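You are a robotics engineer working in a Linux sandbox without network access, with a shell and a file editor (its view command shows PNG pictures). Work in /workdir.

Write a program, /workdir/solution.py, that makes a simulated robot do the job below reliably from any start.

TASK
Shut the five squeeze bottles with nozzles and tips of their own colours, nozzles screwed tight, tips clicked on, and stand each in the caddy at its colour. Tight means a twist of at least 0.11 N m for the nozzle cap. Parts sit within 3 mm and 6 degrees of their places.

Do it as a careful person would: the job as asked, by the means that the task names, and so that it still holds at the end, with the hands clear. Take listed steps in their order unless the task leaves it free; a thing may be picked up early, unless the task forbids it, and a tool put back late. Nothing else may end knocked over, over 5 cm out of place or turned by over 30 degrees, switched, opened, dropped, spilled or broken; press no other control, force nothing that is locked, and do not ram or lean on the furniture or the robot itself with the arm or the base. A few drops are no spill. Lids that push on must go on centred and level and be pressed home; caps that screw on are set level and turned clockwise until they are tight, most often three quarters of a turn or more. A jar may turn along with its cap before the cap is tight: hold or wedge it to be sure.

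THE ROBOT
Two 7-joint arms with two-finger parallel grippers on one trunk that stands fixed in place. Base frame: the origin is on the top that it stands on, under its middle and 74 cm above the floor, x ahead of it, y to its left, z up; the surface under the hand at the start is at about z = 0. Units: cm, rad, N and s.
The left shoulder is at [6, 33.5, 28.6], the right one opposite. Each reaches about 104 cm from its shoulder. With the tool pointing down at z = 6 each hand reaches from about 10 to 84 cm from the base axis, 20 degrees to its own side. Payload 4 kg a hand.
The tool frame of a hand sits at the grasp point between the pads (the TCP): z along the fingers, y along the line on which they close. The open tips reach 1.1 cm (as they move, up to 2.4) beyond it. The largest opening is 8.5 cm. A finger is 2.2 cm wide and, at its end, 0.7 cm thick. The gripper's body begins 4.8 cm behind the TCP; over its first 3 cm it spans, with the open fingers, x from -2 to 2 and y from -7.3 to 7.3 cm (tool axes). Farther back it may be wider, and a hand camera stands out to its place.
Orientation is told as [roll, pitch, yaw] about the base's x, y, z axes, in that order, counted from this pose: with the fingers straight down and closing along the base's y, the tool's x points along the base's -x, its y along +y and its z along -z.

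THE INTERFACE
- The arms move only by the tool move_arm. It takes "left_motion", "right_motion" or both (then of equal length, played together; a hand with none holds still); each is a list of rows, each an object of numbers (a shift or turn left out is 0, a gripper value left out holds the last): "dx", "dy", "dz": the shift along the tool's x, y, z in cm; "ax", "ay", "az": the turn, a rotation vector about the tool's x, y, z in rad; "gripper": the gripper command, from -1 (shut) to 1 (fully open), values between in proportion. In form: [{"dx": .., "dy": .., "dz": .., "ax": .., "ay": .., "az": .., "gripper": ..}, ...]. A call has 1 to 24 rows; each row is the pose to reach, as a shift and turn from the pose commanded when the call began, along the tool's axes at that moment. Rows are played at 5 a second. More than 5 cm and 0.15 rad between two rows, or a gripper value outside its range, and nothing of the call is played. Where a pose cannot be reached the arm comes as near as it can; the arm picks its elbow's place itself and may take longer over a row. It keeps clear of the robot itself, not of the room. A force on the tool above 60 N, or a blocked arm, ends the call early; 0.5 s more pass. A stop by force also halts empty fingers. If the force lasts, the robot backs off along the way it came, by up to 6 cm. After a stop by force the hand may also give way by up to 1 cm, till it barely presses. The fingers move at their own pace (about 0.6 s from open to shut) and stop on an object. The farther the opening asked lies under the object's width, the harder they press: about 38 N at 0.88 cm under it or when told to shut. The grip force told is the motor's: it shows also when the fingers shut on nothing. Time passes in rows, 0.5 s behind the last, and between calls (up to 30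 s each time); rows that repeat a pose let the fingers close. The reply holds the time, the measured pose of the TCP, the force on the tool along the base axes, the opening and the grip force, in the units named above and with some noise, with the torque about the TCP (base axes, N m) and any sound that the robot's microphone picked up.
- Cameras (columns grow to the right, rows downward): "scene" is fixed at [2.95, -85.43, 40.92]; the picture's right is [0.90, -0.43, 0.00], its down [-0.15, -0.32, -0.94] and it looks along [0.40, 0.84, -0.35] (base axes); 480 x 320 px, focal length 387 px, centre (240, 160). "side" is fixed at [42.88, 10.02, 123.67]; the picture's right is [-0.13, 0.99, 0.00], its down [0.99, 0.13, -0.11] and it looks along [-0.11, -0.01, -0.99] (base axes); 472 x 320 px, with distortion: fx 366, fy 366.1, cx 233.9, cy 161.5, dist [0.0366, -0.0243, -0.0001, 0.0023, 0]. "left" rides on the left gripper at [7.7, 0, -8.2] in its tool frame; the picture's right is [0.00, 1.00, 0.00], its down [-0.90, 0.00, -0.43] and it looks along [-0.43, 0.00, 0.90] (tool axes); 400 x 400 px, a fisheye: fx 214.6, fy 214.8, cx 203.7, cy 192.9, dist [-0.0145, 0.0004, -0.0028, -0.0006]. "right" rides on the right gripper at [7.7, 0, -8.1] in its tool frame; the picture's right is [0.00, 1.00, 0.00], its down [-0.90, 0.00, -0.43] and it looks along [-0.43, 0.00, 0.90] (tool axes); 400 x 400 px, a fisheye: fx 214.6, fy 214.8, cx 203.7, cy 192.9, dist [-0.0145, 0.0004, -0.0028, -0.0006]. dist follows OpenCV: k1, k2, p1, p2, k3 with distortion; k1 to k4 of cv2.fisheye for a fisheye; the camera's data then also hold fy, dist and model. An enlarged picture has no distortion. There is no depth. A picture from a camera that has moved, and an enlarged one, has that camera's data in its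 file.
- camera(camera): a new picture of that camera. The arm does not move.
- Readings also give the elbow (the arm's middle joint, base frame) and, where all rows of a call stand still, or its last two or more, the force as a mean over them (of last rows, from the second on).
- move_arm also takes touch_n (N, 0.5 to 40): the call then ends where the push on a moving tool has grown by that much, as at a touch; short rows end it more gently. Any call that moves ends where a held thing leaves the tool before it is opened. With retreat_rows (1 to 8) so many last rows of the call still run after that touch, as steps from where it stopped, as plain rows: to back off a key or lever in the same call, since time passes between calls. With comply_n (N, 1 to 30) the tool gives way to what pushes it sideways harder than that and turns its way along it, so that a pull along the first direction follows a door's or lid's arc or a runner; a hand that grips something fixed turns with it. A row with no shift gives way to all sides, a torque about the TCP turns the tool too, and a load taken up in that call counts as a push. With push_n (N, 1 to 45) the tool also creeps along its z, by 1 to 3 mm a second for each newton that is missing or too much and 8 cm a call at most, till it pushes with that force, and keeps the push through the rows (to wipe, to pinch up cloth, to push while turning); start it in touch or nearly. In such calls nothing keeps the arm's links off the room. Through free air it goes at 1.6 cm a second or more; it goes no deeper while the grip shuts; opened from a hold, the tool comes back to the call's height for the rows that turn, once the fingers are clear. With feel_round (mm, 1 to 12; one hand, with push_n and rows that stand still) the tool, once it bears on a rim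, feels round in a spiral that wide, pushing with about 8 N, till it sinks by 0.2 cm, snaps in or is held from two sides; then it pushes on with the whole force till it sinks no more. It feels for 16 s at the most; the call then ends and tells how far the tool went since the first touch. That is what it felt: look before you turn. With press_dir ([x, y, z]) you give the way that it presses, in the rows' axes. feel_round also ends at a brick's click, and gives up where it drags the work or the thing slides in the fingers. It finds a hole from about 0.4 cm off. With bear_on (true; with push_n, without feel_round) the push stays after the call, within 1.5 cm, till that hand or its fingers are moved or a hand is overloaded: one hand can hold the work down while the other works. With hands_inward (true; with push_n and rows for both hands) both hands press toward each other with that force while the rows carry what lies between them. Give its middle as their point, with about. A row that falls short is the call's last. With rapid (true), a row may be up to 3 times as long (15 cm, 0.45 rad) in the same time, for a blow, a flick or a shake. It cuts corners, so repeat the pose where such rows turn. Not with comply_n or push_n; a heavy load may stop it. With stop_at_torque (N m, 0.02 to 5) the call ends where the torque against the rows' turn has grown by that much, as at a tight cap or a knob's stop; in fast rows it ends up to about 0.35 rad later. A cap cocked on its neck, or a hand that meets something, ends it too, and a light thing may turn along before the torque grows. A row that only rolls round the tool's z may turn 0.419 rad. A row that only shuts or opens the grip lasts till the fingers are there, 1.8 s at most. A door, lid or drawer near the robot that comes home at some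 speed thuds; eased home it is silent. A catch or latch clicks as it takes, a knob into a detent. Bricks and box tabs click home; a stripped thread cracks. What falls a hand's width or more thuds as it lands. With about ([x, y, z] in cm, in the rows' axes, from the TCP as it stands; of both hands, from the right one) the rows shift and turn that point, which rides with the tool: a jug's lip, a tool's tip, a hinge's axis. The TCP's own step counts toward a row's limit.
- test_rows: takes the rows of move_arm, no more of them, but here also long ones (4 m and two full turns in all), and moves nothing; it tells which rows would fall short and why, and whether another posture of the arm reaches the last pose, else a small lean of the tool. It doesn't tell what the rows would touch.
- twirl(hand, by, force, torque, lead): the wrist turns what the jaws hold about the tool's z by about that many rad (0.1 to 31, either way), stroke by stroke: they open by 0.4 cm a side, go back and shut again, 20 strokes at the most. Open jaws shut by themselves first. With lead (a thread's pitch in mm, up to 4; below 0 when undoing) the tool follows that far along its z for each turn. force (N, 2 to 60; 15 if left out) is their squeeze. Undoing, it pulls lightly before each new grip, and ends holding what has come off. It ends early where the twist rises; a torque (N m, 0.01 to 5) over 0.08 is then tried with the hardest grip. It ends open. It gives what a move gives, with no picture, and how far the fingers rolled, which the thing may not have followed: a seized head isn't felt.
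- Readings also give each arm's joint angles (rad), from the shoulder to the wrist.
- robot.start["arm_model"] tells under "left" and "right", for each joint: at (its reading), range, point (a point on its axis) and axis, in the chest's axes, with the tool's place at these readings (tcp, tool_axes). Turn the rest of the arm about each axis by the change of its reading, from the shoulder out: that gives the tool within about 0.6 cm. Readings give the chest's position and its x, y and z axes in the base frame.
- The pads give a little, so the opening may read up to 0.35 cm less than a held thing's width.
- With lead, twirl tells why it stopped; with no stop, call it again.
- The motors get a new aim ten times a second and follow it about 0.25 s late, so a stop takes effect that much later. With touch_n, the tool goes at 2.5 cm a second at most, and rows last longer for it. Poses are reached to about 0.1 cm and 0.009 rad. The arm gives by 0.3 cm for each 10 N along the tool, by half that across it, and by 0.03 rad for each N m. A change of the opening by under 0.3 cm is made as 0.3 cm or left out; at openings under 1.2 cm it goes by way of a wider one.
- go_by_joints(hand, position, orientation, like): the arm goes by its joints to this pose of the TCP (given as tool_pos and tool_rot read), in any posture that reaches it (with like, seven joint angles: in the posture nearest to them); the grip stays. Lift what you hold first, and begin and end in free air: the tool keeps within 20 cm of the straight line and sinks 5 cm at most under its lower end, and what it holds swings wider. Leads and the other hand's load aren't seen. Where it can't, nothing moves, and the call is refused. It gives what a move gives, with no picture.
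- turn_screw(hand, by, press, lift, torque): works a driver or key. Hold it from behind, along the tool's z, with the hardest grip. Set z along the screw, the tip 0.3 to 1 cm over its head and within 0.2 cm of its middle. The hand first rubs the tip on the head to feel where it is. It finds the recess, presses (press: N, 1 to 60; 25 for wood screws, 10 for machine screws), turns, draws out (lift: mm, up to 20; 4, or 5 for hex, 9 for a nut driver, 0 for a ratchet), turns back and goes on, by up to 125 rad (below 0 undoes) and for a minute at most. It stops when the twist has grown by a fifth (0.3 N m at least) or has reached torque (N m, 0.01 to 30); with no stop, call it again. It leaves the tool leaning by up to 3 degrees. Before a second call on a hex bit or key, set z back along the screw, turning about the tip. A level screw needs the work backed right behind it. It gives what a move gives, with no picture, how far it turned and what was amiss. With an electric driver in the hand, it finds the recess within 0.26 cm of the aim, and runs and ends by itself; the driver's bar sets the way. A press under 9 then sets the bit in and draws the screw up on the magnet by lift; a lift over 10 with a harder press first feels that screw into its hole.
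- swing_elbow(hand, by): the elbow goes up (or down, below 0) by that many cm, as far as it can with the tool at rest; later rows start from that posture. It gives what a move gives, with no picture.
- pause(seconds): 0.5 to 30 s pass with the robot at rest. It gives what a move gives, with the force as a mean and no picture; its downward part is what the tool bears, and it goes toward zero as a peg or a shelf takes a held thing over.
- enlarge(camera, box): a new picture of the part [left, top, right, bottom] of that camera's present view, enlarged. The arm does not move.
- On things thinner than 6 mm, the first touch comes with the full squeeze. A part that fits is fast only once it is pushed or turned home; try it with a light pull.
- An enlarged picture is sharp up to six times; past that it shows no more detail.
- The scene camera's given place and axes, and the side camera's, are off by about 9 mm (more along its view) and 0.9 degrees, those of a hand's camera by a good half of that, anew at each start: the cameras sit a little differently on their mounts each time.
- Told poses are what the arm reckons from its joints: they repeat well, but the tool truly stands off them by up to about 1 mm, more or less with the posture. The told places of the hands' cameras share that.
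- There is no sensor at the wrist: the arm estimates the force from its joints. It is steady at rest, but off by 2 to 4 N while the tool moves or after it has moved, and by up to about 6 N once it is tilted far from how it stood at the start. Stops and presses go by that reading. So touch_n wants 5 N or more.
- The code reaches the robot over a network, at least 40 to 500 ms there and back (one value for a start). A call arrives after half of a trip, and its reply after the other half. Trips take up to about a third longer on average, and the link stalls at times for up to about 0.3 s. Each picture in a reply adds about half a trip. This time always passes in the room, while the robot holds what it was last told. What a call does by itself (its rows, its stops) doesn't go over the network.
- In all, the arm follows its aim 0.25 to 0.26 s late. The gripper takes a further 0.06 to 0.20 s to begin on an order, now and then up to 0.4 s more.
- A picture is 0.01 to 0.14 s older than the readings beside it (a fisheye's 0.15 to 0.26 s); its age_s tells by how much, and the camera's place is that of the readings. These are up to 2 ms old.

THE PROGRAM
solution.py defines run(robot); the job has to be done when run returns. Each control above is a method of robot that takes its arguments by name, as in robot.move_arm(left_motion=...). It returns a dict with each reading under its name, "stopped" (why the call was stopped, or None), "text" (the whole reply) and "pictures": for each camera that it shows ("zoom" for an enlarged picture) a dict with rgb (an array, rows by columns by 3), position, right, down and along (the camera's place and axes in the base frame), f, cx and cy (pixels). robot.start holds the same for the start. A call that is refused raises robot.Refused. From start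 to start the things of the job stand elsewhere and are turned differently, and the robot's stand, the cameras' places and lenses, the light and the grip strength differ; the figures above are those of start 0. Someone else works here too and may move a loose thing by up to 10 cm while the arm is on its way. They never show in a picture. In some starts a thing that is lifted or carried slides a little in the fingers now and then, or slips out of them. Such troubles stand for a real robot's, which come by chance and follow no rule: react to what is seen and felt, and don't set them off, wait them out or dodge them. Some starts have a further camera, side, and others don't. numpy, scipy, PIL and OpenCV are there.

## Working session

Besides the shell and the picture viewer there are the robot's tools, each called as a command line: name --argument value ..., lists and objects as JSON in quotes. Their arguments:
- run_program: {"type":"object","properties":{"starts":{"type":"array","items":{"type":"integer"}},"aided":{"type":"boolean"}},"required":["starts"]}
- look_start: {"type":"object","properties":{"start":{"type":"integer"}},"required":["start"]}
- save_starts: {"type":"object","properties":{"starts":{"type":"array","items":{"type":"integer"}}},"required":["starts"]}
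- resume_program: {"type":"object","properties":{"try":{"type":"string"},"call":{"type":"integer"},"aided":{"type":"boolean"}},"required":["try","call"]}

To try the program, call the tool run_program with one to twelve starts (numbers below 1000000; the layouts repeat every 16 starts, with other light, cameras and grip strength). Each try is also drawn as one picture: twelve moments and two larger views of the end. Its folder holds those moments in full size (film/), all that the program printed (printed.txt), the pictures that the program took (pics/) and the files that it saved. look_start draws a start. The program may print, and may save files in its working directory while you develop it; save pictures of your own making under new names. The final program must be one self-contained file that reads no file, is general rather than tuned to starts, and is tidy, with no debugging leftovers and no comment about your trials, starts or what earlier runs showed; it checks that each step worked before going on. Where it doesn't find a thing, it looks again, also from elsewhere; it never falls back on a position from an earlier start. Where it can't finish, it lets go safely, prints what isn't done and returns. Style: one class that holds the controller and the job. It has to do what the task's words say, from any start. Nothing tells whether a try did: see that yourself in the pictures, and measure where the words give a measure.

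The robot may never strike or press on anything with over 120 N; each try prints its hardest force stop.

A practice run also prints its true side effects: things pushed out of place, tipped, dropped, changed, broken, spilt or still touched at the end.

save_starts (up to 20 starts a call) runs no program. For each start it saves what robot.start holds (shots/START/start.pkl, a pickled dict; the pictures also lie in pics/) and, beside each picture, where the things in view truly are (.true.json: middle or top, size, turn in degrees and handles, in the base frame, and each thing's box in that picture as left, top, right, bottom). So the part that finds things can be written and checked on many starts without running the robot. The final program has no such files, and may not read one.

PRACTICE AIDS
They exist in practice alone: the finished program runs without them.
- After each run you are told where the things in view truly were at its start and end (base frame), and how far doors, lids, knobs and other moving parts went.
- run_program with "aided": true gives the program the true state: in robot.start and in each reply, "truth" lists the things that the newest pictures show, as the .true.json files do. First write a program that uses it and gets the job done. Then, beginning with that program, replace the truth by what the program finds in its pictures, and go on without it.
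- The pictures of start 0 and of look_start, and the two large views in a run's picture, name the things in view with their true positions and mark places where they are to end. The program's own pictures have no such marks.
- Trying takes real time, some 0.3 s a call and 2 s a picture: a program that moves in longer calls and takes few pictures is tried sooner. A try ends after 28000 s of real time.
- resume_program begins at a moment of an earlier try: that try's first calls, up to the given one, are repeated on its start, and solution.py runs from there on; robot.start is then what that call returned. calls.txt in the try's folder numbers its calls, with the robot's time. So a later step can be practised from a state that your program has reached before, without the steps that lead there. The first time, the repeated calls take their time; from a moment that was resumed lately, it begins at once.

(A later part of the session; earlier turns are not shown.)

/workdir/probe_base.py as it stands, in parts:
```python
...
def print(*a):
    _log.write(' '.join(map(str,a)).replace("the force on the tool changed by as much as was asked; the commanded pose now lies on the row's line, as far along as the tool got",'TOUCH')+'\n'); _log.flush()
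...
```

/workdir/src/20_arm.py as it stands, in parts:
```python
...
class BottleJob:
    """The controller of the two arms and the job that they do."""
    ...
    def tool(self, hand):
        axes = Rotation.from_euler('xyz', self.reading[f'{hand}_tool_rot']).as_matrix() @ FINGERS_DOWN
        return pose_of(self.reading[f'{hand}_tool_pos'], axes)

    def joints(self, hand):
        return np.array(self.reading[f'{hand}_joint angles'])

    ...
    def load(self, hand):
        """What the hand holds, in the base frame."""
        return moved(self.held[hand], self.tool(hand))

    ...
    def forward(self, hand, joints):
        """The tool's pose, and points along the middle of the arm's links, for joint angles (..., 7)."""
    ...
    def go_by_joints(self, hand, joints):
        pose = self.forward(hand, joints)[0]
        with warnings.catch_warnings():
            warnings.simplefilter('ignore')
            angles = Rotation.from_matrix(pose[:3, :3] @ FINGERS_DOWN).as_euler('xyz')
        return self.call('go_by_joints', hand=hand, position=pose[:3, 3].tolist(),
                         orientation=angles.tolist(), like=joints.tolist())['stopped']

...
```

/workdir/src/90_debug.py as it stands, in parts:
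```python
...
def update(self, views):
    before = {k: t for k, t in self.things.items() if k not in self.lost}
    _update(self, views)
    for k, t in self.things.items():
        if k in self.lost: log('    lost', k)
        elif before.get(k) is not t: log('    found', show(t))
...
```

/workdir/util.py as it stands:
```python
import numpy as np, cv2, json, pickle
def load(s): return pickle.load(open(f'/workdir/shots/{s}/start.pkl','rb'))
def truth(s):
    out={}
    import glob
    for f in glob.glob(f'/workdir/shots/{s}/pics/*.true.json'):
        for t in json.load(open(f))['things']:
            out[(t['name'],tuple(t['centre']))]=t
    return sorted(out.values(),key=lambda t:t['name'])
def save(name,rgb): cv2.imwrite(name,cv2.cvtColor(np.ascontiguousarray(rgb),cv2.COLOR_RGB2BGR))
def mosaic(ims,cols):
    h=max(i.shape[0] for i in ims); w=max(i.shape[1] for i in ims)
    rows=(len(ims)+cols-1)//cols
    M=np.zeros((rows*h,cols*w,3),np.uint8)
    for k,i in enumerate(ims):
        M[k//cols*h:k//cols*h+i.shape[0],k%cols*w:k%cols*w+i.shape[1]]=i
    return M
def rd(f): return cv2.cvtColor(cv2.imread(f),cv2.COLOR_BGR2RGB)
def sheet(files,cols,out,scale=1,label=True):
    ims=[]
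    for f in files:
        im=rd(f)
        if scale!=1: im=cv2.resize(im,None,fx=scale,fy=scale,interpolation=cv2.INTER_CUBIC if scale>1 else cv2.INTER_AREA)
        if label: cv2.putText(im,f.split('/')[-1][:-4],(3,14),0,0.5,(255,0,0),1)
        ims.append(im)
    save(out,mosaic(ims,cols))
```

```bash
cd /workdir; cat > t33.py <<'E'
from dev import *
rows=pickle.load(open('legs.pkl','rb'))
n=0
for r in rows:
    if not r[0] and r[7]>1.5:
        n+=1
        if n%2: print(r[1],r[2],r[3][0],'dev %.0f gap %.1f mast %.1f base %.0f'%(r[4],min(r[7],99),r[9],r[10]),r[14],r[16].round(),r[17].round(),r[18].round(1))
print(n)
print('accepted with small gap',[(r[1],r[2],round(r[7],1)) for r in rows if r[0] and r[7]<2.5])
print('reached far',[(r[1],r[2],round(r[12],1)) for r in rows if r[0] and r[12]>.35])
E
python t33.py | sed -E 's/ +/ /g; s/\[ /[/g' | head -60
```

```text
0 593 r dev 7 gap 4.8 mast 31.3 base 20 [-0.66 0.65 -1.32 1.44 -0.41 1.68 1.69] [27. -42. 6.] [32. -11. 45.] [-0.6 0.6 -0.5]
0 596 r dev 7 gap 5.6 mast 31.3 base 21 [-0.66 0.65 -1.32 1.44 -0.41 1.68 1.69] [28. -42. 11.] [32. -11. 45.] [-0.6 0.6 -0.5]
0 871 r dev 10 gap 2.5 mast 31.1 base 29 [-0.67 0.68 -1.26 1.39 -0.91 1.79 1.61] [57. -24. 11.] [32. -11. 60.] [-0.7 0.7 -0. ]
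0 875 r dev 10 gap 3.7 mast 31.1 base 29 [-0.67 0.71 -1.22 1.5 -0.86 1.75 1.74] [57. -24. 21.] [32. -11. 55.] [-0.7 0.7 -0. ]
2 242 r dev 4 gap 99.0 mast 26.3 base 24 [-0.71 0.55 -1.05 1.55 -0.79 1.77 1.88] [27. -17. 12.] [32. -12. 50.] [-0.6 0.8 -0.2]
2 246 r dev 5 gap 99.0 mast 26.3 base 23 [-0.73 0.52 -1.1 1.43 -0.84 1.84 1.75] [27. -17. 12.] [32. -12. 55.] [-0.6 0.8 -0.2]
2 248 r dev 5 gap 99.0 mast 26.2 base 23 [-0.8 0.67 -1.31 1.55 -0.67 1.65 1.75] [27. -17. 12.] [32. -12. 50.] [-0.6 0.8 -0.2]
2 252 r dev 5 gap 99.0 mast 26.1 base 25 [-0.8 0.67 -1.31 1.55 -0.67 1.65 1.75] [28. -17. 16.] [32. -12. 50.] [-0.6 0.8 -0.2]
2 427 r dev 7 gap 99.0 mast 27.3 base 27 [-0.62 0.8 -1.12 1.62 -0.77 1.7 1.92] [37. -18. 7.] [32. -11. 47.] [-0.7 0.7 0. ]
2 1152 r dev 10 gap 4.1 mast 31.7 base 29 [-0.66 0.73 -1.19 1.48 -0.86 1.79 1.75] [40. -45. 5.] [32. -12. 55.] [-0.7 0.7 0. ]
2 1156 r dev 9 gap 5.3 mast 31.7 base 28 [-0.64 0.78 -1.14 1.56 -0.8 1.74 1.87] [40. -45. 15.] [32. -12. 50.] [-0.7 0.7 0. ]
4 575 r dev 10 gap 4.3 mast 31.7 base 30 [-0.63 0.77 -1.14 1.56 -0.8 1.74 1.85] [43. -50. 6.] [33. -11. 50.] [-0.7 0.7 -0. ]
4 579 r dev 11 gap 6.4 mast 31.7 base 30 [-0.64 0.73 -1.19 1.47 -0.86 1.78 1.73] [44. -50. 5.] [33. -11. 55.] [-0.7 0.7 0. ]
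4 1062 r dev 16 gap 8.6 mast 14.2 base 24 [-0.97 0.74 -0.77 1.8 -0.72 1.79 2.29] [34. 30. 22.] [34. -25. 39.] [-0.4 0.9 -0. ]
6 265 r dev 9 gap 4.0 mast 31.5 base 29 [-0.65 0.73 -1.2 1.48 -0.85 1.78 1.75] [44. -36. 16.] [32. -11. 55.] [-0.7 0.7 -0. ]
6 480 r dev 9 gap 99.0 mast 30.2 base 24 [-0.54 0.78 -1.12 1.51 -0.54 1.73 1.91] [33. -29. 8.] [32. -11. 42.] [-0.8 0.6 -0.2]
6 483 r dev 8 gap 99.0 mast 29.9 base 24 [-0.54 0.78 -1.12 1.51 -0.54 1.73 1.91] [33. -29. 12.] [32. -11. 42.] [-0.8 0.6 -0.2]
6 566 r dev 9 gap 3.2 mast 31.5 base 29 [-0.66 0.69 -1.24 1.37 -0.91 1.82 1.63] [59. -19. 16.] [32. -12. 59.] [-0.7 0.7 -0. ]
6 570 r dev 9 gap 3.5 mast 31.5 base 29 [-0.65 0.77 -1.14 1.57 -0.79 1.74 1.88] [59. -19. 26.] [32. -12. 49.] [-0.7 0.7 -0. ]
9 241 r dev 9 gap 3.4 mast 31.3 base 29 [-0.66 0.7 -1.23 1.44 -0.66 1.75 1.73] [40. -37. 6.] [32. -11. 50.] [-0.7 0.7 -0.2]
9 245 r dev 10 gap 4.8 mast 31.4 base 29 [-0.65 0.66 -1.27 1.32 -0.71 1.82 1.61] [40. -37. 6.] [32. -11. 55.] [-0.7 0.7 -0.2]
11 265 r dev 6 gap 99.0 mast 24.0 base 28 [-0.73 0.8 -1.12 1.73 -0.77 1.6 2.02] [30. -4. 6.] [32. -12. 45.] [-0.6 0.8 0. ]
11 268 r dev 6 gap 99.0 mast 23.8 base 28 [-0.73 0.8 -1.12 1.73 -0.77 1.6 2.02] [30. -3. 11.] [32. -12. 45.] [-0.6 0.8 0. ]
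11 3079 r dev 10 gap 2.7 mast 31.4 base 29 [-0.64 0.77 -1.15 1.56 -0.79 1.74 1.85] [57. -38. 6.] [32. -11. 50.] [-0.7 0.7 -0. ]
11 3083 r dev 11 gap 4.6 mast 31.5 base 29 [-0.66 0.72 -1.2 1.47 -0.85 1.78 1.74] [58. -38. 6.] [32. -11. 55.] [-0.7 0.7 -0. ]
11 4178 r dev 10 gap 99.0 mast 30.8 base 22 [-0.61 0.47 -1.2 1.45 -0.36 1.69 1.75] [33. -41. 6.] [32. -11. 43.] [-0.5 0.5 -0.7]
11 4181 r dev 8 gap 99.0 mast 30.8 base 22 [-0.61 0.47 -1.2 1.45 -0.36 1.69 1.75] [33. -41. 11.] [32. -11. 43.] [-0.5 0.5 -0.7]
11 4183 r dev 8 gap 99.0 mast 30.7 base 22 [-0.67 0.59 -1.44 1.45 -0.22 1.64 1.59] [33. -41. 11.] [32. -11. 43.] [-0.5 0.5 -0.7]
11 5624 r dev 9 gap 99.0 mast 21.8 base 29 [-0.61 0.84 -1.07 1.64 -0.74 1.69 1.98] [46. -5. 12.] [32. -11. 45.] [-0.7 0.7 0. ]
11 5628 r dev 10 gap 99.0 mast 21.4 base 29 [-0.61 0.84 -1.07 1.64 -0.74 1.69 1.98] [46. -5. 17.] [32. -11. 45.] [-0.7 0.7 0. ]
11 5630 r dev 8 gap 99.0 mast 18.5 base 26 [2.5 -0.78 2.01 1.57 -0.81 1.74 1.87] [46. -5. 17.] [32. -11. 50.] [-0.7 0.7 0. ]
11 5634 r dev 6 gap 99.0 mast 19.3 base 25 [2.5 -0.78 2.01 1.57 -0.81 1.74 1.87] [46. -5. 22.] [32. -11. 50.] [-0.7 0.7 0. ]
11 5672 r dev 5 gap 99.0 mast 17.4 base 26 [1.11 0.22 0.18 1.86 -0.04 1.06 0.26] [31. -12. 32.] [27. -3. 23.] [0. -0. -1.]
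11 5676 r dev 4 gap 99.0 mast 17.6 base 25 [1.11 0.22 0.18 1.86 -0.04 1.06 0.26] [32. -13. 36.] [27. -3. 23.] [0. -0. -1.]
11 5678 r dev 4 gap 99.0 mast 14.5 base 25 [1.63 0.3 0.85 1.86 -0.25 1.09 0.49] [32. -13. 36.] [27. -3. 23.] [0. -0. -1.]
12 452 r dev 5 gap 99.0 mast 11.8 base 26 [-0.2 0.2 -1.13 1.81 0.2 1.25 1.63] [29. -4. 13.] [31. -10. 29.] [0. -0. -1.]
12 455 r dev 4 gap 99.0 mast 14.6 base 26 [-0.2 0.2 -1.13 1.81 0.2 1.25 1.63] [31. -5. 19.] [31. -10. 29.] [0. -0. -1.]
12 458 r dev 4 gap 99.0 mast 14.6 base 26 [-0.35 0.34 -1.45 1.81 0.36 1.3 1.43] [31. -5. 19.] [31. -10. 29.] [0. -0. -1.]
12 461 r dev 3 gap 99.0 mast 16.7 base 26 [-0.35 0.34 -1.45 1.81 0.36 1.3 1.43] [33. -6. 24.] [31. -10. 29.] [0. -0. -1.]
12 734 r dev 7 gap 99.0 mast 24.4 base 19 [-0.57 0.54 -1.05 1.5 -0.53 1.71 1.87] [22. -18. 7.] [32. -11. 43.] [-0.6 0.6 -0.5]
12 737 r dev 6 gap 99.0 mast 24.7 base 19 [-0.57 0.54 -1.05 1.5 -0.53 1.71 1.87] [22. -18. 12.] [32. -11. 43.] [-0.6 0.6 -0.5]
12 740 r dev 7 gap 99.0 mast 24.0 base 19 [-0.66 0.66 -1.31 1.5 -0.4 1.63 1.71] [22. -18. 12.] [32. -11. 43.] [-0.6 0.6 -0.5]
84
accepted with small gap [(0, 401, np.float64(0.5)), (0, 411, np.float64(1.1)), (0, 735, np.float64(0.1)), (0, 750, np.float64(-1.1)), (2, 343, np.float64(1.3)), (2, 349, np.float64(1.0)), (2, 601, np.float64(0.1)), (2, 616, np.float64(0.5)), (4, 328, np.float64(0.9)), (4, 708, np.float64(0.3)), (4, 726, np.float64(0.1)), (6, 395, np.float64(0.8)), (6, 401, np.float64(0.9)), (6, 660, np.float64(1.3)), (6, 685, np.float64(0.2)), (9, 425, np.float64(0.2)), (9, 430, np.float64(0.5)), (11, 2389, np.float64(0.3)), (11, 5175, np.float64(2.0)), (12, 360, np.float64(0.8)), (12, 383, np.float64(-1.1)), (12, 693, np.float64(0.2))]
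reached far [(11, 474, np.float64(0.6)), (11, 582, np.float64(1.0)), (11, 798, np.float64(1.0)), (11, 802, np.float64(0.4)), (11, 1014, np.float64(0.5)), (11, 2094, np.float64(0.9))]
```

```bash
cd /workdir; cat mk.sh m_one.py; python - <<'E'
import pickle,numpy as np
rows=pickle.load(open('legs.pkl','rb'))
pick=[r for r in rows if not r[0] and r[7]>20 and r[16][2]>14]
print(len(pick))
L=[(r[1],r[2],r[3],np.round(r[13],3).tolist(),np.round(r[14],3).tolist()) for r in pick]
L=L[::max(1,len(L)//7)]
open('m_probe.py','w').write('''
LEGS_=%r
def MAIN(j):
    for s,c,hand,a,b in LEGS_:
        a,b=np.array(a),np.array(b)
        for name,q in (('from',a),('to',b),('to',b)):
            try:
                j.go_by_joints(hand,q); print(s,c,name,'ok',np.abs(j.joints(hand)-q).max().round(2))
                if name=='to': break
            except NoWay as e:
                print(s,c,name,str(e)[:330]); break
'''%L)
print(L)
E
./mk.sh m_probe.py
```

```text
#!/bin/bash
# usage: mk.sh [extra file]  -> development build
cd /workdir; cat src/[0-9]*.py $1 > solution.py; python -m py_compile solution.py
MAX_SETBACKS = 2
def MAIN(job):
    job.first_look()
    job.finish(job.order()[0])
21
[(2, 244, 'right', [-0.07, 0.438, -0.953, 2.049, 0.34, 1.121, -0.393], [-0.683, 0.592, -0.989, 1.644, -0.742, 1.702, 2.006]), (11, 5628, 'right', [0.855, 0.574, 0.382, 1.571, -0.236, 1.04, -2.639], [-0.614, 0.839, -1.07, 1.642, -0.744, 1.692, 1.984]), (11, 5632, 'right', [0.866, 0.506, 0.403, 1.501, -0.206, 1.173, -2.662], [2.528, -0.839, 2.071, 1.642, -0.744, 1.692, 1.984]), (11, 5672, 'right', [2.632, -0.295, 1.616, 1.768, 0.302, 1.365, 1.539], [1.109, 0.222, 0.179, 1.862, -0.042, 1.061, 0.264]), (11, 5677, 'right', [2.468, -0.262, 1.494, 1.656, 0.264, 1.504, 1.62], [1.53, 0.362, 0.742, 1.955,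 -0.299, 0.936, 0.537]), (12, 455, 'right', [-1.717, -0.379, -2.367, 1.932, -0.323, 0.955, 1.079], [-0.197, 0.199, -1.127, 1.815, 0.198, 1.246, 1.632]), (12, 459, 'right', [-1.712, -0.38, -2.367, 1.932, -0.325, 0.951, 1.075], [-0.42, 0.322, -1.541, 1.685, 0.333, 1.454, 1.458])]
```

run_program --starts '[6]' --aided true

```text
start 6: the program ran to its end; ended at 113 s after 14 calls; force stops 0; side effects: none; picture: runs/030_start6/film.png
truly, at the start (base frame, cm): bottle caddy middle [32.6, 12.1, 2.1], turned -15.0 degrees; squeeze bottle middle [40.4, 45.6, 6.4], turned -68.0 degrees; squeeze bottle middle [34.7, 60.8, 5.5], turned 11.0 degrees; squeeze bottle middle [40.6, 37.0, 6.4], turned -83.0 degrees; squeeze bottle middle [23.7, 25.2, 5.5], turned 90.0 degrees; squeeze bottle middle [28.6, 39.7, 6.4], turned 32.0 degrees; nozzle cap middle [33.1, -39.9, 1.4], turned -137.0 degrees; tip cap middle [19.6, -13.6, 0.6], turned 170.0 degrees; nozzle cap middle [43.7, -23.4, 2.3], turned 161.0 degrees; tip cap middle [40.6, -6.3, 0.7], turned -174.0 degrees; nozzle cap middle [33.4, -27.8, 2.3], turned 17.0 degrees; tip cap middle [57.8, -19.1, 0.7], turned -57.0 degrees; nozzle cap middle [22.4, -16.7, 2.3], turned -157.0 degrees; tip cap middle [41.9, -35.6, 1.6], turned -37.0 degrees; nozzle cap middle [26.5, 0.8, 1.4], turned 154.0 degrees; tip cap middle [32.9, -15.6, 1.6], turned 61.0 degrees
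truly, at the end (base frame, cm): bottle caddy middle [32.6, 12.1, 2.1], turned -15.0 degrees; squeeze bottle middle [40.4, 45.6, 6.4], turned -68.0 degrees; squeeze bottle middle [34.7, 60.8, 5.5], turned 11.0 degrees; squeeze bottle middle [40.6, 37.0, 6.4], turned -83.0 degrees; squeeze bottle middle [23.7, 25.2, 5.5], turned 90.0 degrees; squeeze bottle middle [28.6, 39.7, 6.4], turned 32.0 degrees; nozzle cap middle [33.1, -39.9, 1.4], turned -137.0 degrees; tip cap middle [19.6, -13.6, 0.6], turned 170.0 degrees; nozzle cap middle [43.7, -23.4, 2.3], turned 161.0 degrees; tip cap middle [40.6, -6.3, 0.7], turned -174.0 degrees; nozzle cap middle [33.4, -27.8, 2.3], turned 17.0 degrees; tip cap middle [57.8, -19.1, 0.7], turned -57.0 degrees; nozzle cap middle [22.4, -16.7, 2.3], turned -157.0 degrees; tip cap middle [41.9, -35.6, 1.6], turned -37.0 degrees; nozzle cap middle [26.5, 0.8, 1.4], turned 154.0 degrees; tip cap middle [32.9, -15.6, 1.6], turned 61.0 degrees
2 244 from ok 0.07
2 244 to ok 0.03
11 5628 from ok 0.03
11 5628 to ok 0.04
11 5632 from ok 0.02
11 5632 to ok 0.1
11 5672 from ok 0.09
11 5672 to ok 0.02
11 5677 from ok 0.1
11 5677 to ok 0.05
12 455 from ok 0.1
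12 455 to ok 0.04
12 459 from ok 0.09
12 459 to ok 0.09
clock 112 calls 14 cpu 0
```

```bash
cd /workdir; sed -n 238,246p runs/029_start2/calls.txt; grep -E "^\[., 24[0-9]," runs/029_start2/legs.txt | head -2 | cut -c1-330; python - <<'E'
import ast
r=[ast.literal_eval(l) for l in open('runs/029_start2/legs.txt')]
r=[x for x in r if x[1]==242][0]
open('m_probe.py','w').write('''
def run(robot):
    st=dict(robot.start); print(sorted(st.keys()))
    import types
    s0=pickle.loads(%r)
    s0.update({k:v for k,v in st.items() if k!='pictures'})
    j=BottleJob(types.SimpleNamespace(start=s0)); j.robot=robot
    print(j.joints('right'),j.tool('left')[:3,3])
    try: j.go_by_joints('right',np.array(%r)); print('ok')
    except NoWay as e: print(e)
'''%(__import__('pickle').dumps({k:(v if k!='pictures' else {h:{kk:vv for kk,vv in v[h].items() if kk!='rgb'} for h in ('left','right')}) for k,v in __import__('pickle').load(open('runs/029_start2/views/start.pkl','rb')).items() if k!='truth'}),r[4]))
E
./mk.sh m_probe.py
```

```text
238 368.7 s enlarge
239 370.0 s move_arm
240 371.1 s move_arm
241 372.3 s move_arm
242 373.6 s move_arm
243 375.3 s move_arm
244 376.4 s move_arm
245 385.7 s go_by_joints
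246 386.6 s move_arm
[0, 240, 'right', [0.019, 0.536, -0.864, 2.126, 0.436, 0.969, -0.483], [-0.683, 0.592, -0.989, 1.644, -0.742, 1.702, 2.006], [-1.192, 1.192, -1.03, 1.592, -0.304, 1.787, 2.091], 3.96, 1.29]
[0, 242, 'right', [0.026, 0.541, -0.859, 2.124, 0.44, 0.969, -0.487], [-0.715, 0.551, -1.055, 1.546, -0.79, 1.772, 1.883], [-1.192, 1.192, -1.03, 1.592, -0.304, 1.787, 2.091], 3.96, 1.29]
```

resume_program --try "029_start2" --call 241 --aided true

```text
start 2: the program ran to its end; ended at 372 s after 1 calls; force stops 0; side effects: sq teal is still touched; sq teal tip is still touched; picture: runs/031_start2/film.png
truly, at the start (base frame, cm): bottle caddy middle [35.8, 9.0, 2.1], turned -90.0 degrees; squeeze bottle middle [39.3, 43.5, 6.4], turned -67.0 degrees; squeeze bottle middle [28.4, 60.3, 5.5], turned 160.0 degrees; squeeze bottle middle [37.7, 34.4, 6.4], turned -8.0 degrees; squeeze bottle middle [28.1, 27.5, 6.4], turned 95.0 degrees; squeeze bottle middle [18.1, 32.9, 5.5], turned -102.0 degrees; nozzle cap middle [52.2, -17.1, 1.4], turned -136.0 degrees; tip cap middle [27.8, 11.0, 0.7], turned 30.0 degrees; nozzle cap middle [46.8, -24.9, 2.3], turned -113.0 degrees; tip cap middle [38.7, -44.0, 0.7], turned -97.0 degrees; nozzle cap middle [37.3, -17.2, 2.3], turned 37.0 degrees; tip cap middle [17.7, -12.5, 0.7], turned 48.0 degrees; nozzle cap middle [43.5, 3.1, 1.4], turned 161.0 degrees; tip cap middle [25.3, -18.2, 1.6], turned 40.0 degrees; nozzle cap middle [47.4, -31.7, 2.3], turned 19.0 degrees; tip cap middle [24.1, -33.8, 1.6], turned 79.0 degrees
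truly, at the end (base frame, cm): bottle caddy middle [35.8, 9.0, 2.1], turned -90.0 degrees; squeeze bottle middle [39.3, 43.5, 6.4], turned -67.0 degrees; squeeze bottle middle [28.4, 60.3, 5.5], turned 160.0 degrees; squeeze bottle middle [37.7, 34.4, 6.4], turned -8.0 degrees; squeeze bottle middle [33.8, 35.5, 30.6], turned 96.0 degrees; squeeze bottle middle [18.1, 32.9, 5.5], turned -102.0 degrees; nozzle cap middle [52.2, -17.1, 1.4], turned -136.0 degrees; tip cap middle [27.8, 11.0, 0.7], turned 30.0 degrees; nozzle cap middle [46.8, -24.9, 2.3], turned -113.0 degrees; tip cap middle [38.7, -44.0, 0.7], turned -97.0 degrees; nozzle cap middle [37.3, -17.2, 2.3], turned 38.0 degrees; tip cap middle [17.7, -12.5, 0.7], turned 48.0 degrees; nozzle cap middle [33.8, 35.5, 36.7], turned -44.0 degrees; tip cap middle [26.2, -18.1, 15.1], turned -51.0 degrees; nozzle cap middle [47.4, -31.7, 2.3], turned 19.0 degrees; tip cap middle [24.1, -33.8, 1.6], turned 79.0 degrees
['arm_model', 'chest axes', 'chest position', 'clock', 'left_elbow', 'left_force', 'left_grasp_force', 'left_gripper_width', 'left_joint angles', 'left_moment', 'left_tool_pos', 'left_tool_rot', 'pictures', "right joints allow a turn about the tool's z of", 'right_elbow', 'right_force', 'right_grasp_force', 'right_gripper_width', 'right_joint angles', 'right_moment', 'right_tool_pos', 'right_tool_rot', 'stopped', 'text', 'truth']
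[-0.07  0.44 -0.95  2.05  0.34  1.12 -0.39] [33.98 36.   29.97]
go_by_joints was refused: it found no way there; nothing moved
```

```bash
cd /workdir; python - <<'E'
s=open('m_probe.py').read()
head=s[:s.index("    print(j.joints('right')")].replace("; print(sorted(st.keys()))","")
open('m_probe.py','w').write(head+'''
    a=j.joints('right'); b=np.array([-0.683, 0.592, -0.989, 1.644, -0.742, 1.702, 2.006])
    def t(name,q):
        try:
            t0=j.reading['clock']; j.go_by_joints('right',q); print(name,'ok',np.abs(j.joints('right')-q).max().round(2), round(j.reading['clock']-t0,1)); return True
        except NoWay as e: print(name,'refused')
    def back():
        t('  back',a)
    if t('b',b): back()
    if t('b again',b): back()
    for s in (.25,.5,.75,.9):
        if t(f'share {s}',a+s*(b-a)):
            t('  on to b',b); back()
    for k in range(7):
        q=b.copy(); q[k]=a[k]
        if j.forward('right',q)[0][2,3]>20 and t(f'without joint {k+1}',q): back()
''')
E
./mk.sh m_probe.py
```

```text
(no output)
```

resume_program --try "029_start2" --call 241 --aided true

```text
start 2: the program ran to its end; ended at 429 s after 27 calls; force stops 0; side effects: sq teal is still touched; sq teal tip is still touched; picture: runs/032_start2/film.png
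truly, at the start (base frame, cm): bottle caddy middle [35.8, 9.0, 2.1], turned -90.0 degrees; squeeze bottle middle [39.3, 43.5, 6.4], turned -67.0 degrees; squeeze bottle middle [28.4, 60.3, 5.5], turned 160.0 degrees; squeeze bottle middle [37.7, 34.4, 6.4], turned -8.0 degrees; squeeze bottle middle [28.1, 27.5, 6.4], turned 95.0 degrees; squeeze bottle middle [18.1, 32.9, 5.5], turned -102.0 degrees; nozzle cap middle [52.2, -17.1, 1.4], turned -136.0 degrees; tip cap middle [27.8, 11.0, 0.7], turned 30.0 degrees; nozzle cap middle [46.8, -24.9, 2.3], turned -113.0 degrees; tip cap middle [38.7, -44.0, 0.7], turned -97.0 degrees; nozzle cap middle [37.3, -17.2, 2.3], turned 37.0 degrees; tip cap middle [17.7, -12.5, 0.7], turned 48.0 degrees; nozzle cap middle [43.5, 3.1, 1.4], turned 161.0 degrees; tip cap middle [25.3, -18.2, 1.6], turned 40.0 degrees; nozzle cap middle [47.4, -31.7, 2.3], turned 19.0 degrees; tip cap middle [24.1, -33.8, 1.6], turned 79.0 degrees
truly, at the end (base frame, cm): bottle caddy middle [35.8, 9.0, 2.1], turned -90.0 degrees; squeeze bottle middle [39.3, 43.5, 6.4], turned -67.0 degrees; squeeze bottle middle [28.4, 60.3, 5.5], turned 160.0 degrees; squeeze bottle middle [37.7, 34.4, 6.4], turned -8.0 degrees; squeeze bottle middle [33.8, 35.5, 30.6], turned 96.0 degrees; squeeze bottle middle [18.1, 32.9, 5.5], turned -102.0 degrees; nozzle cap middle [52.2, -17.1, 1.4], turned -136.0 degrees; tip cap middle [27.8, 11.0, 0.7], turned 30.0 degrees; nozzle cap middle [46.8, -24.9, 2.3], turned -113.0 degrees; tip cap middle [38.7, -44.0, 0.7], turned -97.0 degrees; nozzle cap middle [37.3, -17.2, 2.3], turned 38.0 degrees; tip cap middle [17.7, -12.5, 0.7], turned 48.0 degrees; nozzle cap middle [33.8, 35.5, 36.7], turned -44.0 degrees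; tip cap middle [27.1, -17.7, 14.6], turned -49.0 degrees; nozzle cap middle [47.4, -31.7, 2.3], turned 19.0 degrees; tip cap middle [24.1, -33.8, 1.6], turned 79.0 degrees
b refused
b again refused
share 0.25 ok 0.04 3.1
  on to b ok 0.04 6.4
  back refused
share 0.5 ok 0.04 4.4
  on to b ok 0.03 4.5
  back refused
share 0.75 ok 0.02 2.8
  on to b ok 0.03 2.7
  back refused
share 0.9 ok 0.02 1.9
  on to b ok 0.03 1.6
  back refused
without joint 1 ok 0.03 2.6
  back refused
without joint 2 ok 0.03 2.6
  back refused
without joint 3 ok 0.02 1.8
  back refused
without joint 4 ok 0.03 2.1
  back refused
without joint 5 ok 0.03 4.2
  back ok 0.06 7.7
without joint 6 refused
without joint 7 ok 0.02 4.2
  back ok 0.07 3.9
```

```bash
cd /workdir; p(){ sed -n "$2,$3p" runs/029_start$1/log.txt | sed -E 's/ +/ /g; s/\[ /[/g' | cut -c1-${4:-200}; }; echo ==9; p 9 366 375 330; echo ==2; p 2 384 397;  p 2 504 510; echo ==4; p 4 200 211; echo ==11; p 11 468 514 180 | grep -v found | head -24
```

```text
==9
 fit v87 share 0.80 b moved [0.03 0.04 -0.12] 1.4deg
901s #601 fit_to_both -> [b:orange [30.92 -9.75 19.97] [0. -0.02 1. ] [9.65] err [-0.08 -0.03 0.07] tilt 1]
 fit v87 share 0.84 b moved [0.01 0.01 0.08] 0.1deg n moved [-0.02 0.01 -0.07] 0.3deg
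901s #601 fit_to_both -> [b:orange [30.92 -9.73 20.05] [0. -0.02 1. ] err [-0.07 -0.02 0.15] tilt 1, n:orange [30.91 -9.88 29.55] [-0. -0.02 1. ] err [-0.1 -0.01 0.05] tilt 1]
904s #602 mount [tip, 12.55], orange
904s #602 choose_grasp -> {hand=right pose=<[58.75 -9.58 2.8 ] x[0.03 -0.97 -0.26] z[-0.01 0.26 -0.97]> width=1.30 cost=0.52 opening=2.90}
904s #602 travel right, [<[58.84 -12.68 14.39] x[0.03 -0.97 -0.26] z[-0.01 0.26 -0.97]>, <[5
910s #607 examine -> t:orange [58.73 -7.99 0.65] [-0.03 -1. 0. ] err [-0.09 0.06 -0.05] tilt 90
914s #610 ** move_arm None stopped in row 1 (right hand): the force on the tool passed its limit at 68 N (the readings are from after the stop); the commanded pose is now the measured one [58.04, -10.7, 8.79] [3.2, 1.7, 0.3] [-0.22, 0.54, 0.26]
!! SETBACK the right hand was stopped: stopped in row 1 (right hand): the force on the tool passed its limit at 68 N (the readings are from after the stop); the commanded pose is now the measured one
==2
 fit v128 share 0.84 b moved [-0. -0.01 0.06] 0.2deg n moved [0.01 0.01 -0.02] 0.2deg
1134s #727 fit_to_both -> [b:purple [31.01 -9.85 20.04] [0.01 -0.01 1. ] err [0.04 0. 0.04] tilt 0, n:purple [31.07 -9.9 29.61] [0. -0.01 1. ] err [0.07 -0.11 0.01] tilt 0]
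1137s #728 mount [tip, 12.55], purple
1137s #728 choose_grasp -> {hand=right pose=<[24.31 -32.72 3.57] x[0.13 0.69 -0.71] z[-0.13 -0.69 -0.71]> width=1.30 cost=1.79 opening=2.90}
1137s #728 travel right, [<[25.88 -24.38 12.06] x[0.13 0.69 -0.71] z[-0.13 -0.69 -0.71]>, <[2
1137s #728 make_way left, array
1137s #728 travel left, [<[34. 36. 30.] x[-0. -0. 1.] z[-0.42 -0.91 -0. ]>]
1149s #735 examine -> t:purple [24.33 -34.72 1.55] [0.19 0.98 0. ] err [0.12 0.01 0.05] tilt 90
1151s #738 examine -> t:purple [24.33 -34.72 1.55] [0.19 0.98 0. ] err [-1.88 -9.38 0.05] tilt 90
1151s #738 choose_grasp -> {hand=right pose=<[24.73 -32.71 3.57] x[0.14 0.69 -0.71] z[-0.14 -0.69 -0.71]> width=1.30 cost=1.56 opening=2.90}
1155s #741 feel -> 0.07
1158s #742 close_on -> False
!! SETBACK the right hand did not get the purple tip
1160s #743 recover the right hand did not get the purple tip
 fit v168 share 0.80 b moved [-0.02 -0.01 0. ] 0.3deg
1470s #962 fit_to_both -> [b:pink [30.87 -9.92 20.05] [0.02 -0.01 1. ] err [0.06 0. -0.06] tilt 1]
1470s #962 mount [nozzle, 10.25], pink
1470s #962 choose_grasp -> None
1470s #962 rearrange [nozzle, pink]
1470s #962 choose_grasp -> None
!! SETBACK the pink nozzle cannot be grasped
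==4
751s #420 mount [nozzle, 10.25], pink
751s #420 choose_grasp -> {hand=right pose=<[46.15 -30.29 3.45] x[-0.97 0.25 0. ] z[0. -0. -1.]> width=2.80 cost=0.45 opening=4.40}
751s #420 travel right, [<[46.15 -30.29 15.45] x[-0.97 0.25 0. ] z[0. -0. -1.]>, <[46.15 -
751s #420 make_way left, array
751s #420 travel left, [<[34. 36. 30.] x[-0. -0. 1.] z[-0.42 -0.91 -0. ]>]
767s #427 examine -> n:pink [47.12 -30.18 2.3 ] [-0.97 0.25 0. ] err [-0.02 0.02 0. ] tilt 90
771s #430 examine -> n:pink [47.12 -30.18 2.3 ] [-0.97 0.25 0. ] err [-6.82 1.82 0.9 ] tilt 90
771s #430 choose_grasp -> {hand=right pose=<[46.27 -29.96 3.45] x[-0.97 0.25 0. ] z[0. -0. -1.]> width=2.80 cost=0.11 opening=4.40}
774s #431 feel -> 0.07
778s #432 close_on -> False
!! SETBACK the right hand did not get the pink nozzle
779s #433 recover the right hand did not get the pink nozzle
==11
#598 refused
795s #598 make_way left, array
795s #598 travel left, [<[34. 36. 30.] x[-0. -0. 1.] z[-0.42 -0.91 -0. ]>]
#602 refused
808s #602 make_way left, array
808s #602 travel left, [<[34. 36. 30.] x[-0. -0. 1.] z[-0.42 -0.91 -0. ]>]
#606 refused
822s #606 make_way left, array
822s #606 travel left, [<[34. 36. 30.] x[-0. -0. 1.] z[-0.42 -0.91 -0. ]>]
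#610 refused
836s #610 make_way left, array
836s #610 travel left, [<[34. 36. 30.] x[-0. -0. 1.] z[-0.42 -0.91 -0. ]>]
#612 refused
837s #612 make_way left, array
837s #612 travel left, [<[34. 36. 30.] x[-0. -0. 1.] z[-0.42 -0.91 -0. ]>]
#614 refused
838s #614 make_way left, array
838s #614 travel left, [<[34. 36. 30.] x[-0. -0. 1.] z[-0.42 -0.91 -0. ]>]
#617 refused
840s #617 make_way left, array
840s #617 travel left, [<[34. 36. 30.] x[-0. -0. 1.] z[-0.42 -0.91 -0. ]>]
#620 refused
842s #620 make_way left, array
842s #620 travel left, [<[34. 36. 30.] x[-0. -0. 1.] z[-0.42 -0.91 -0. ]>]
```

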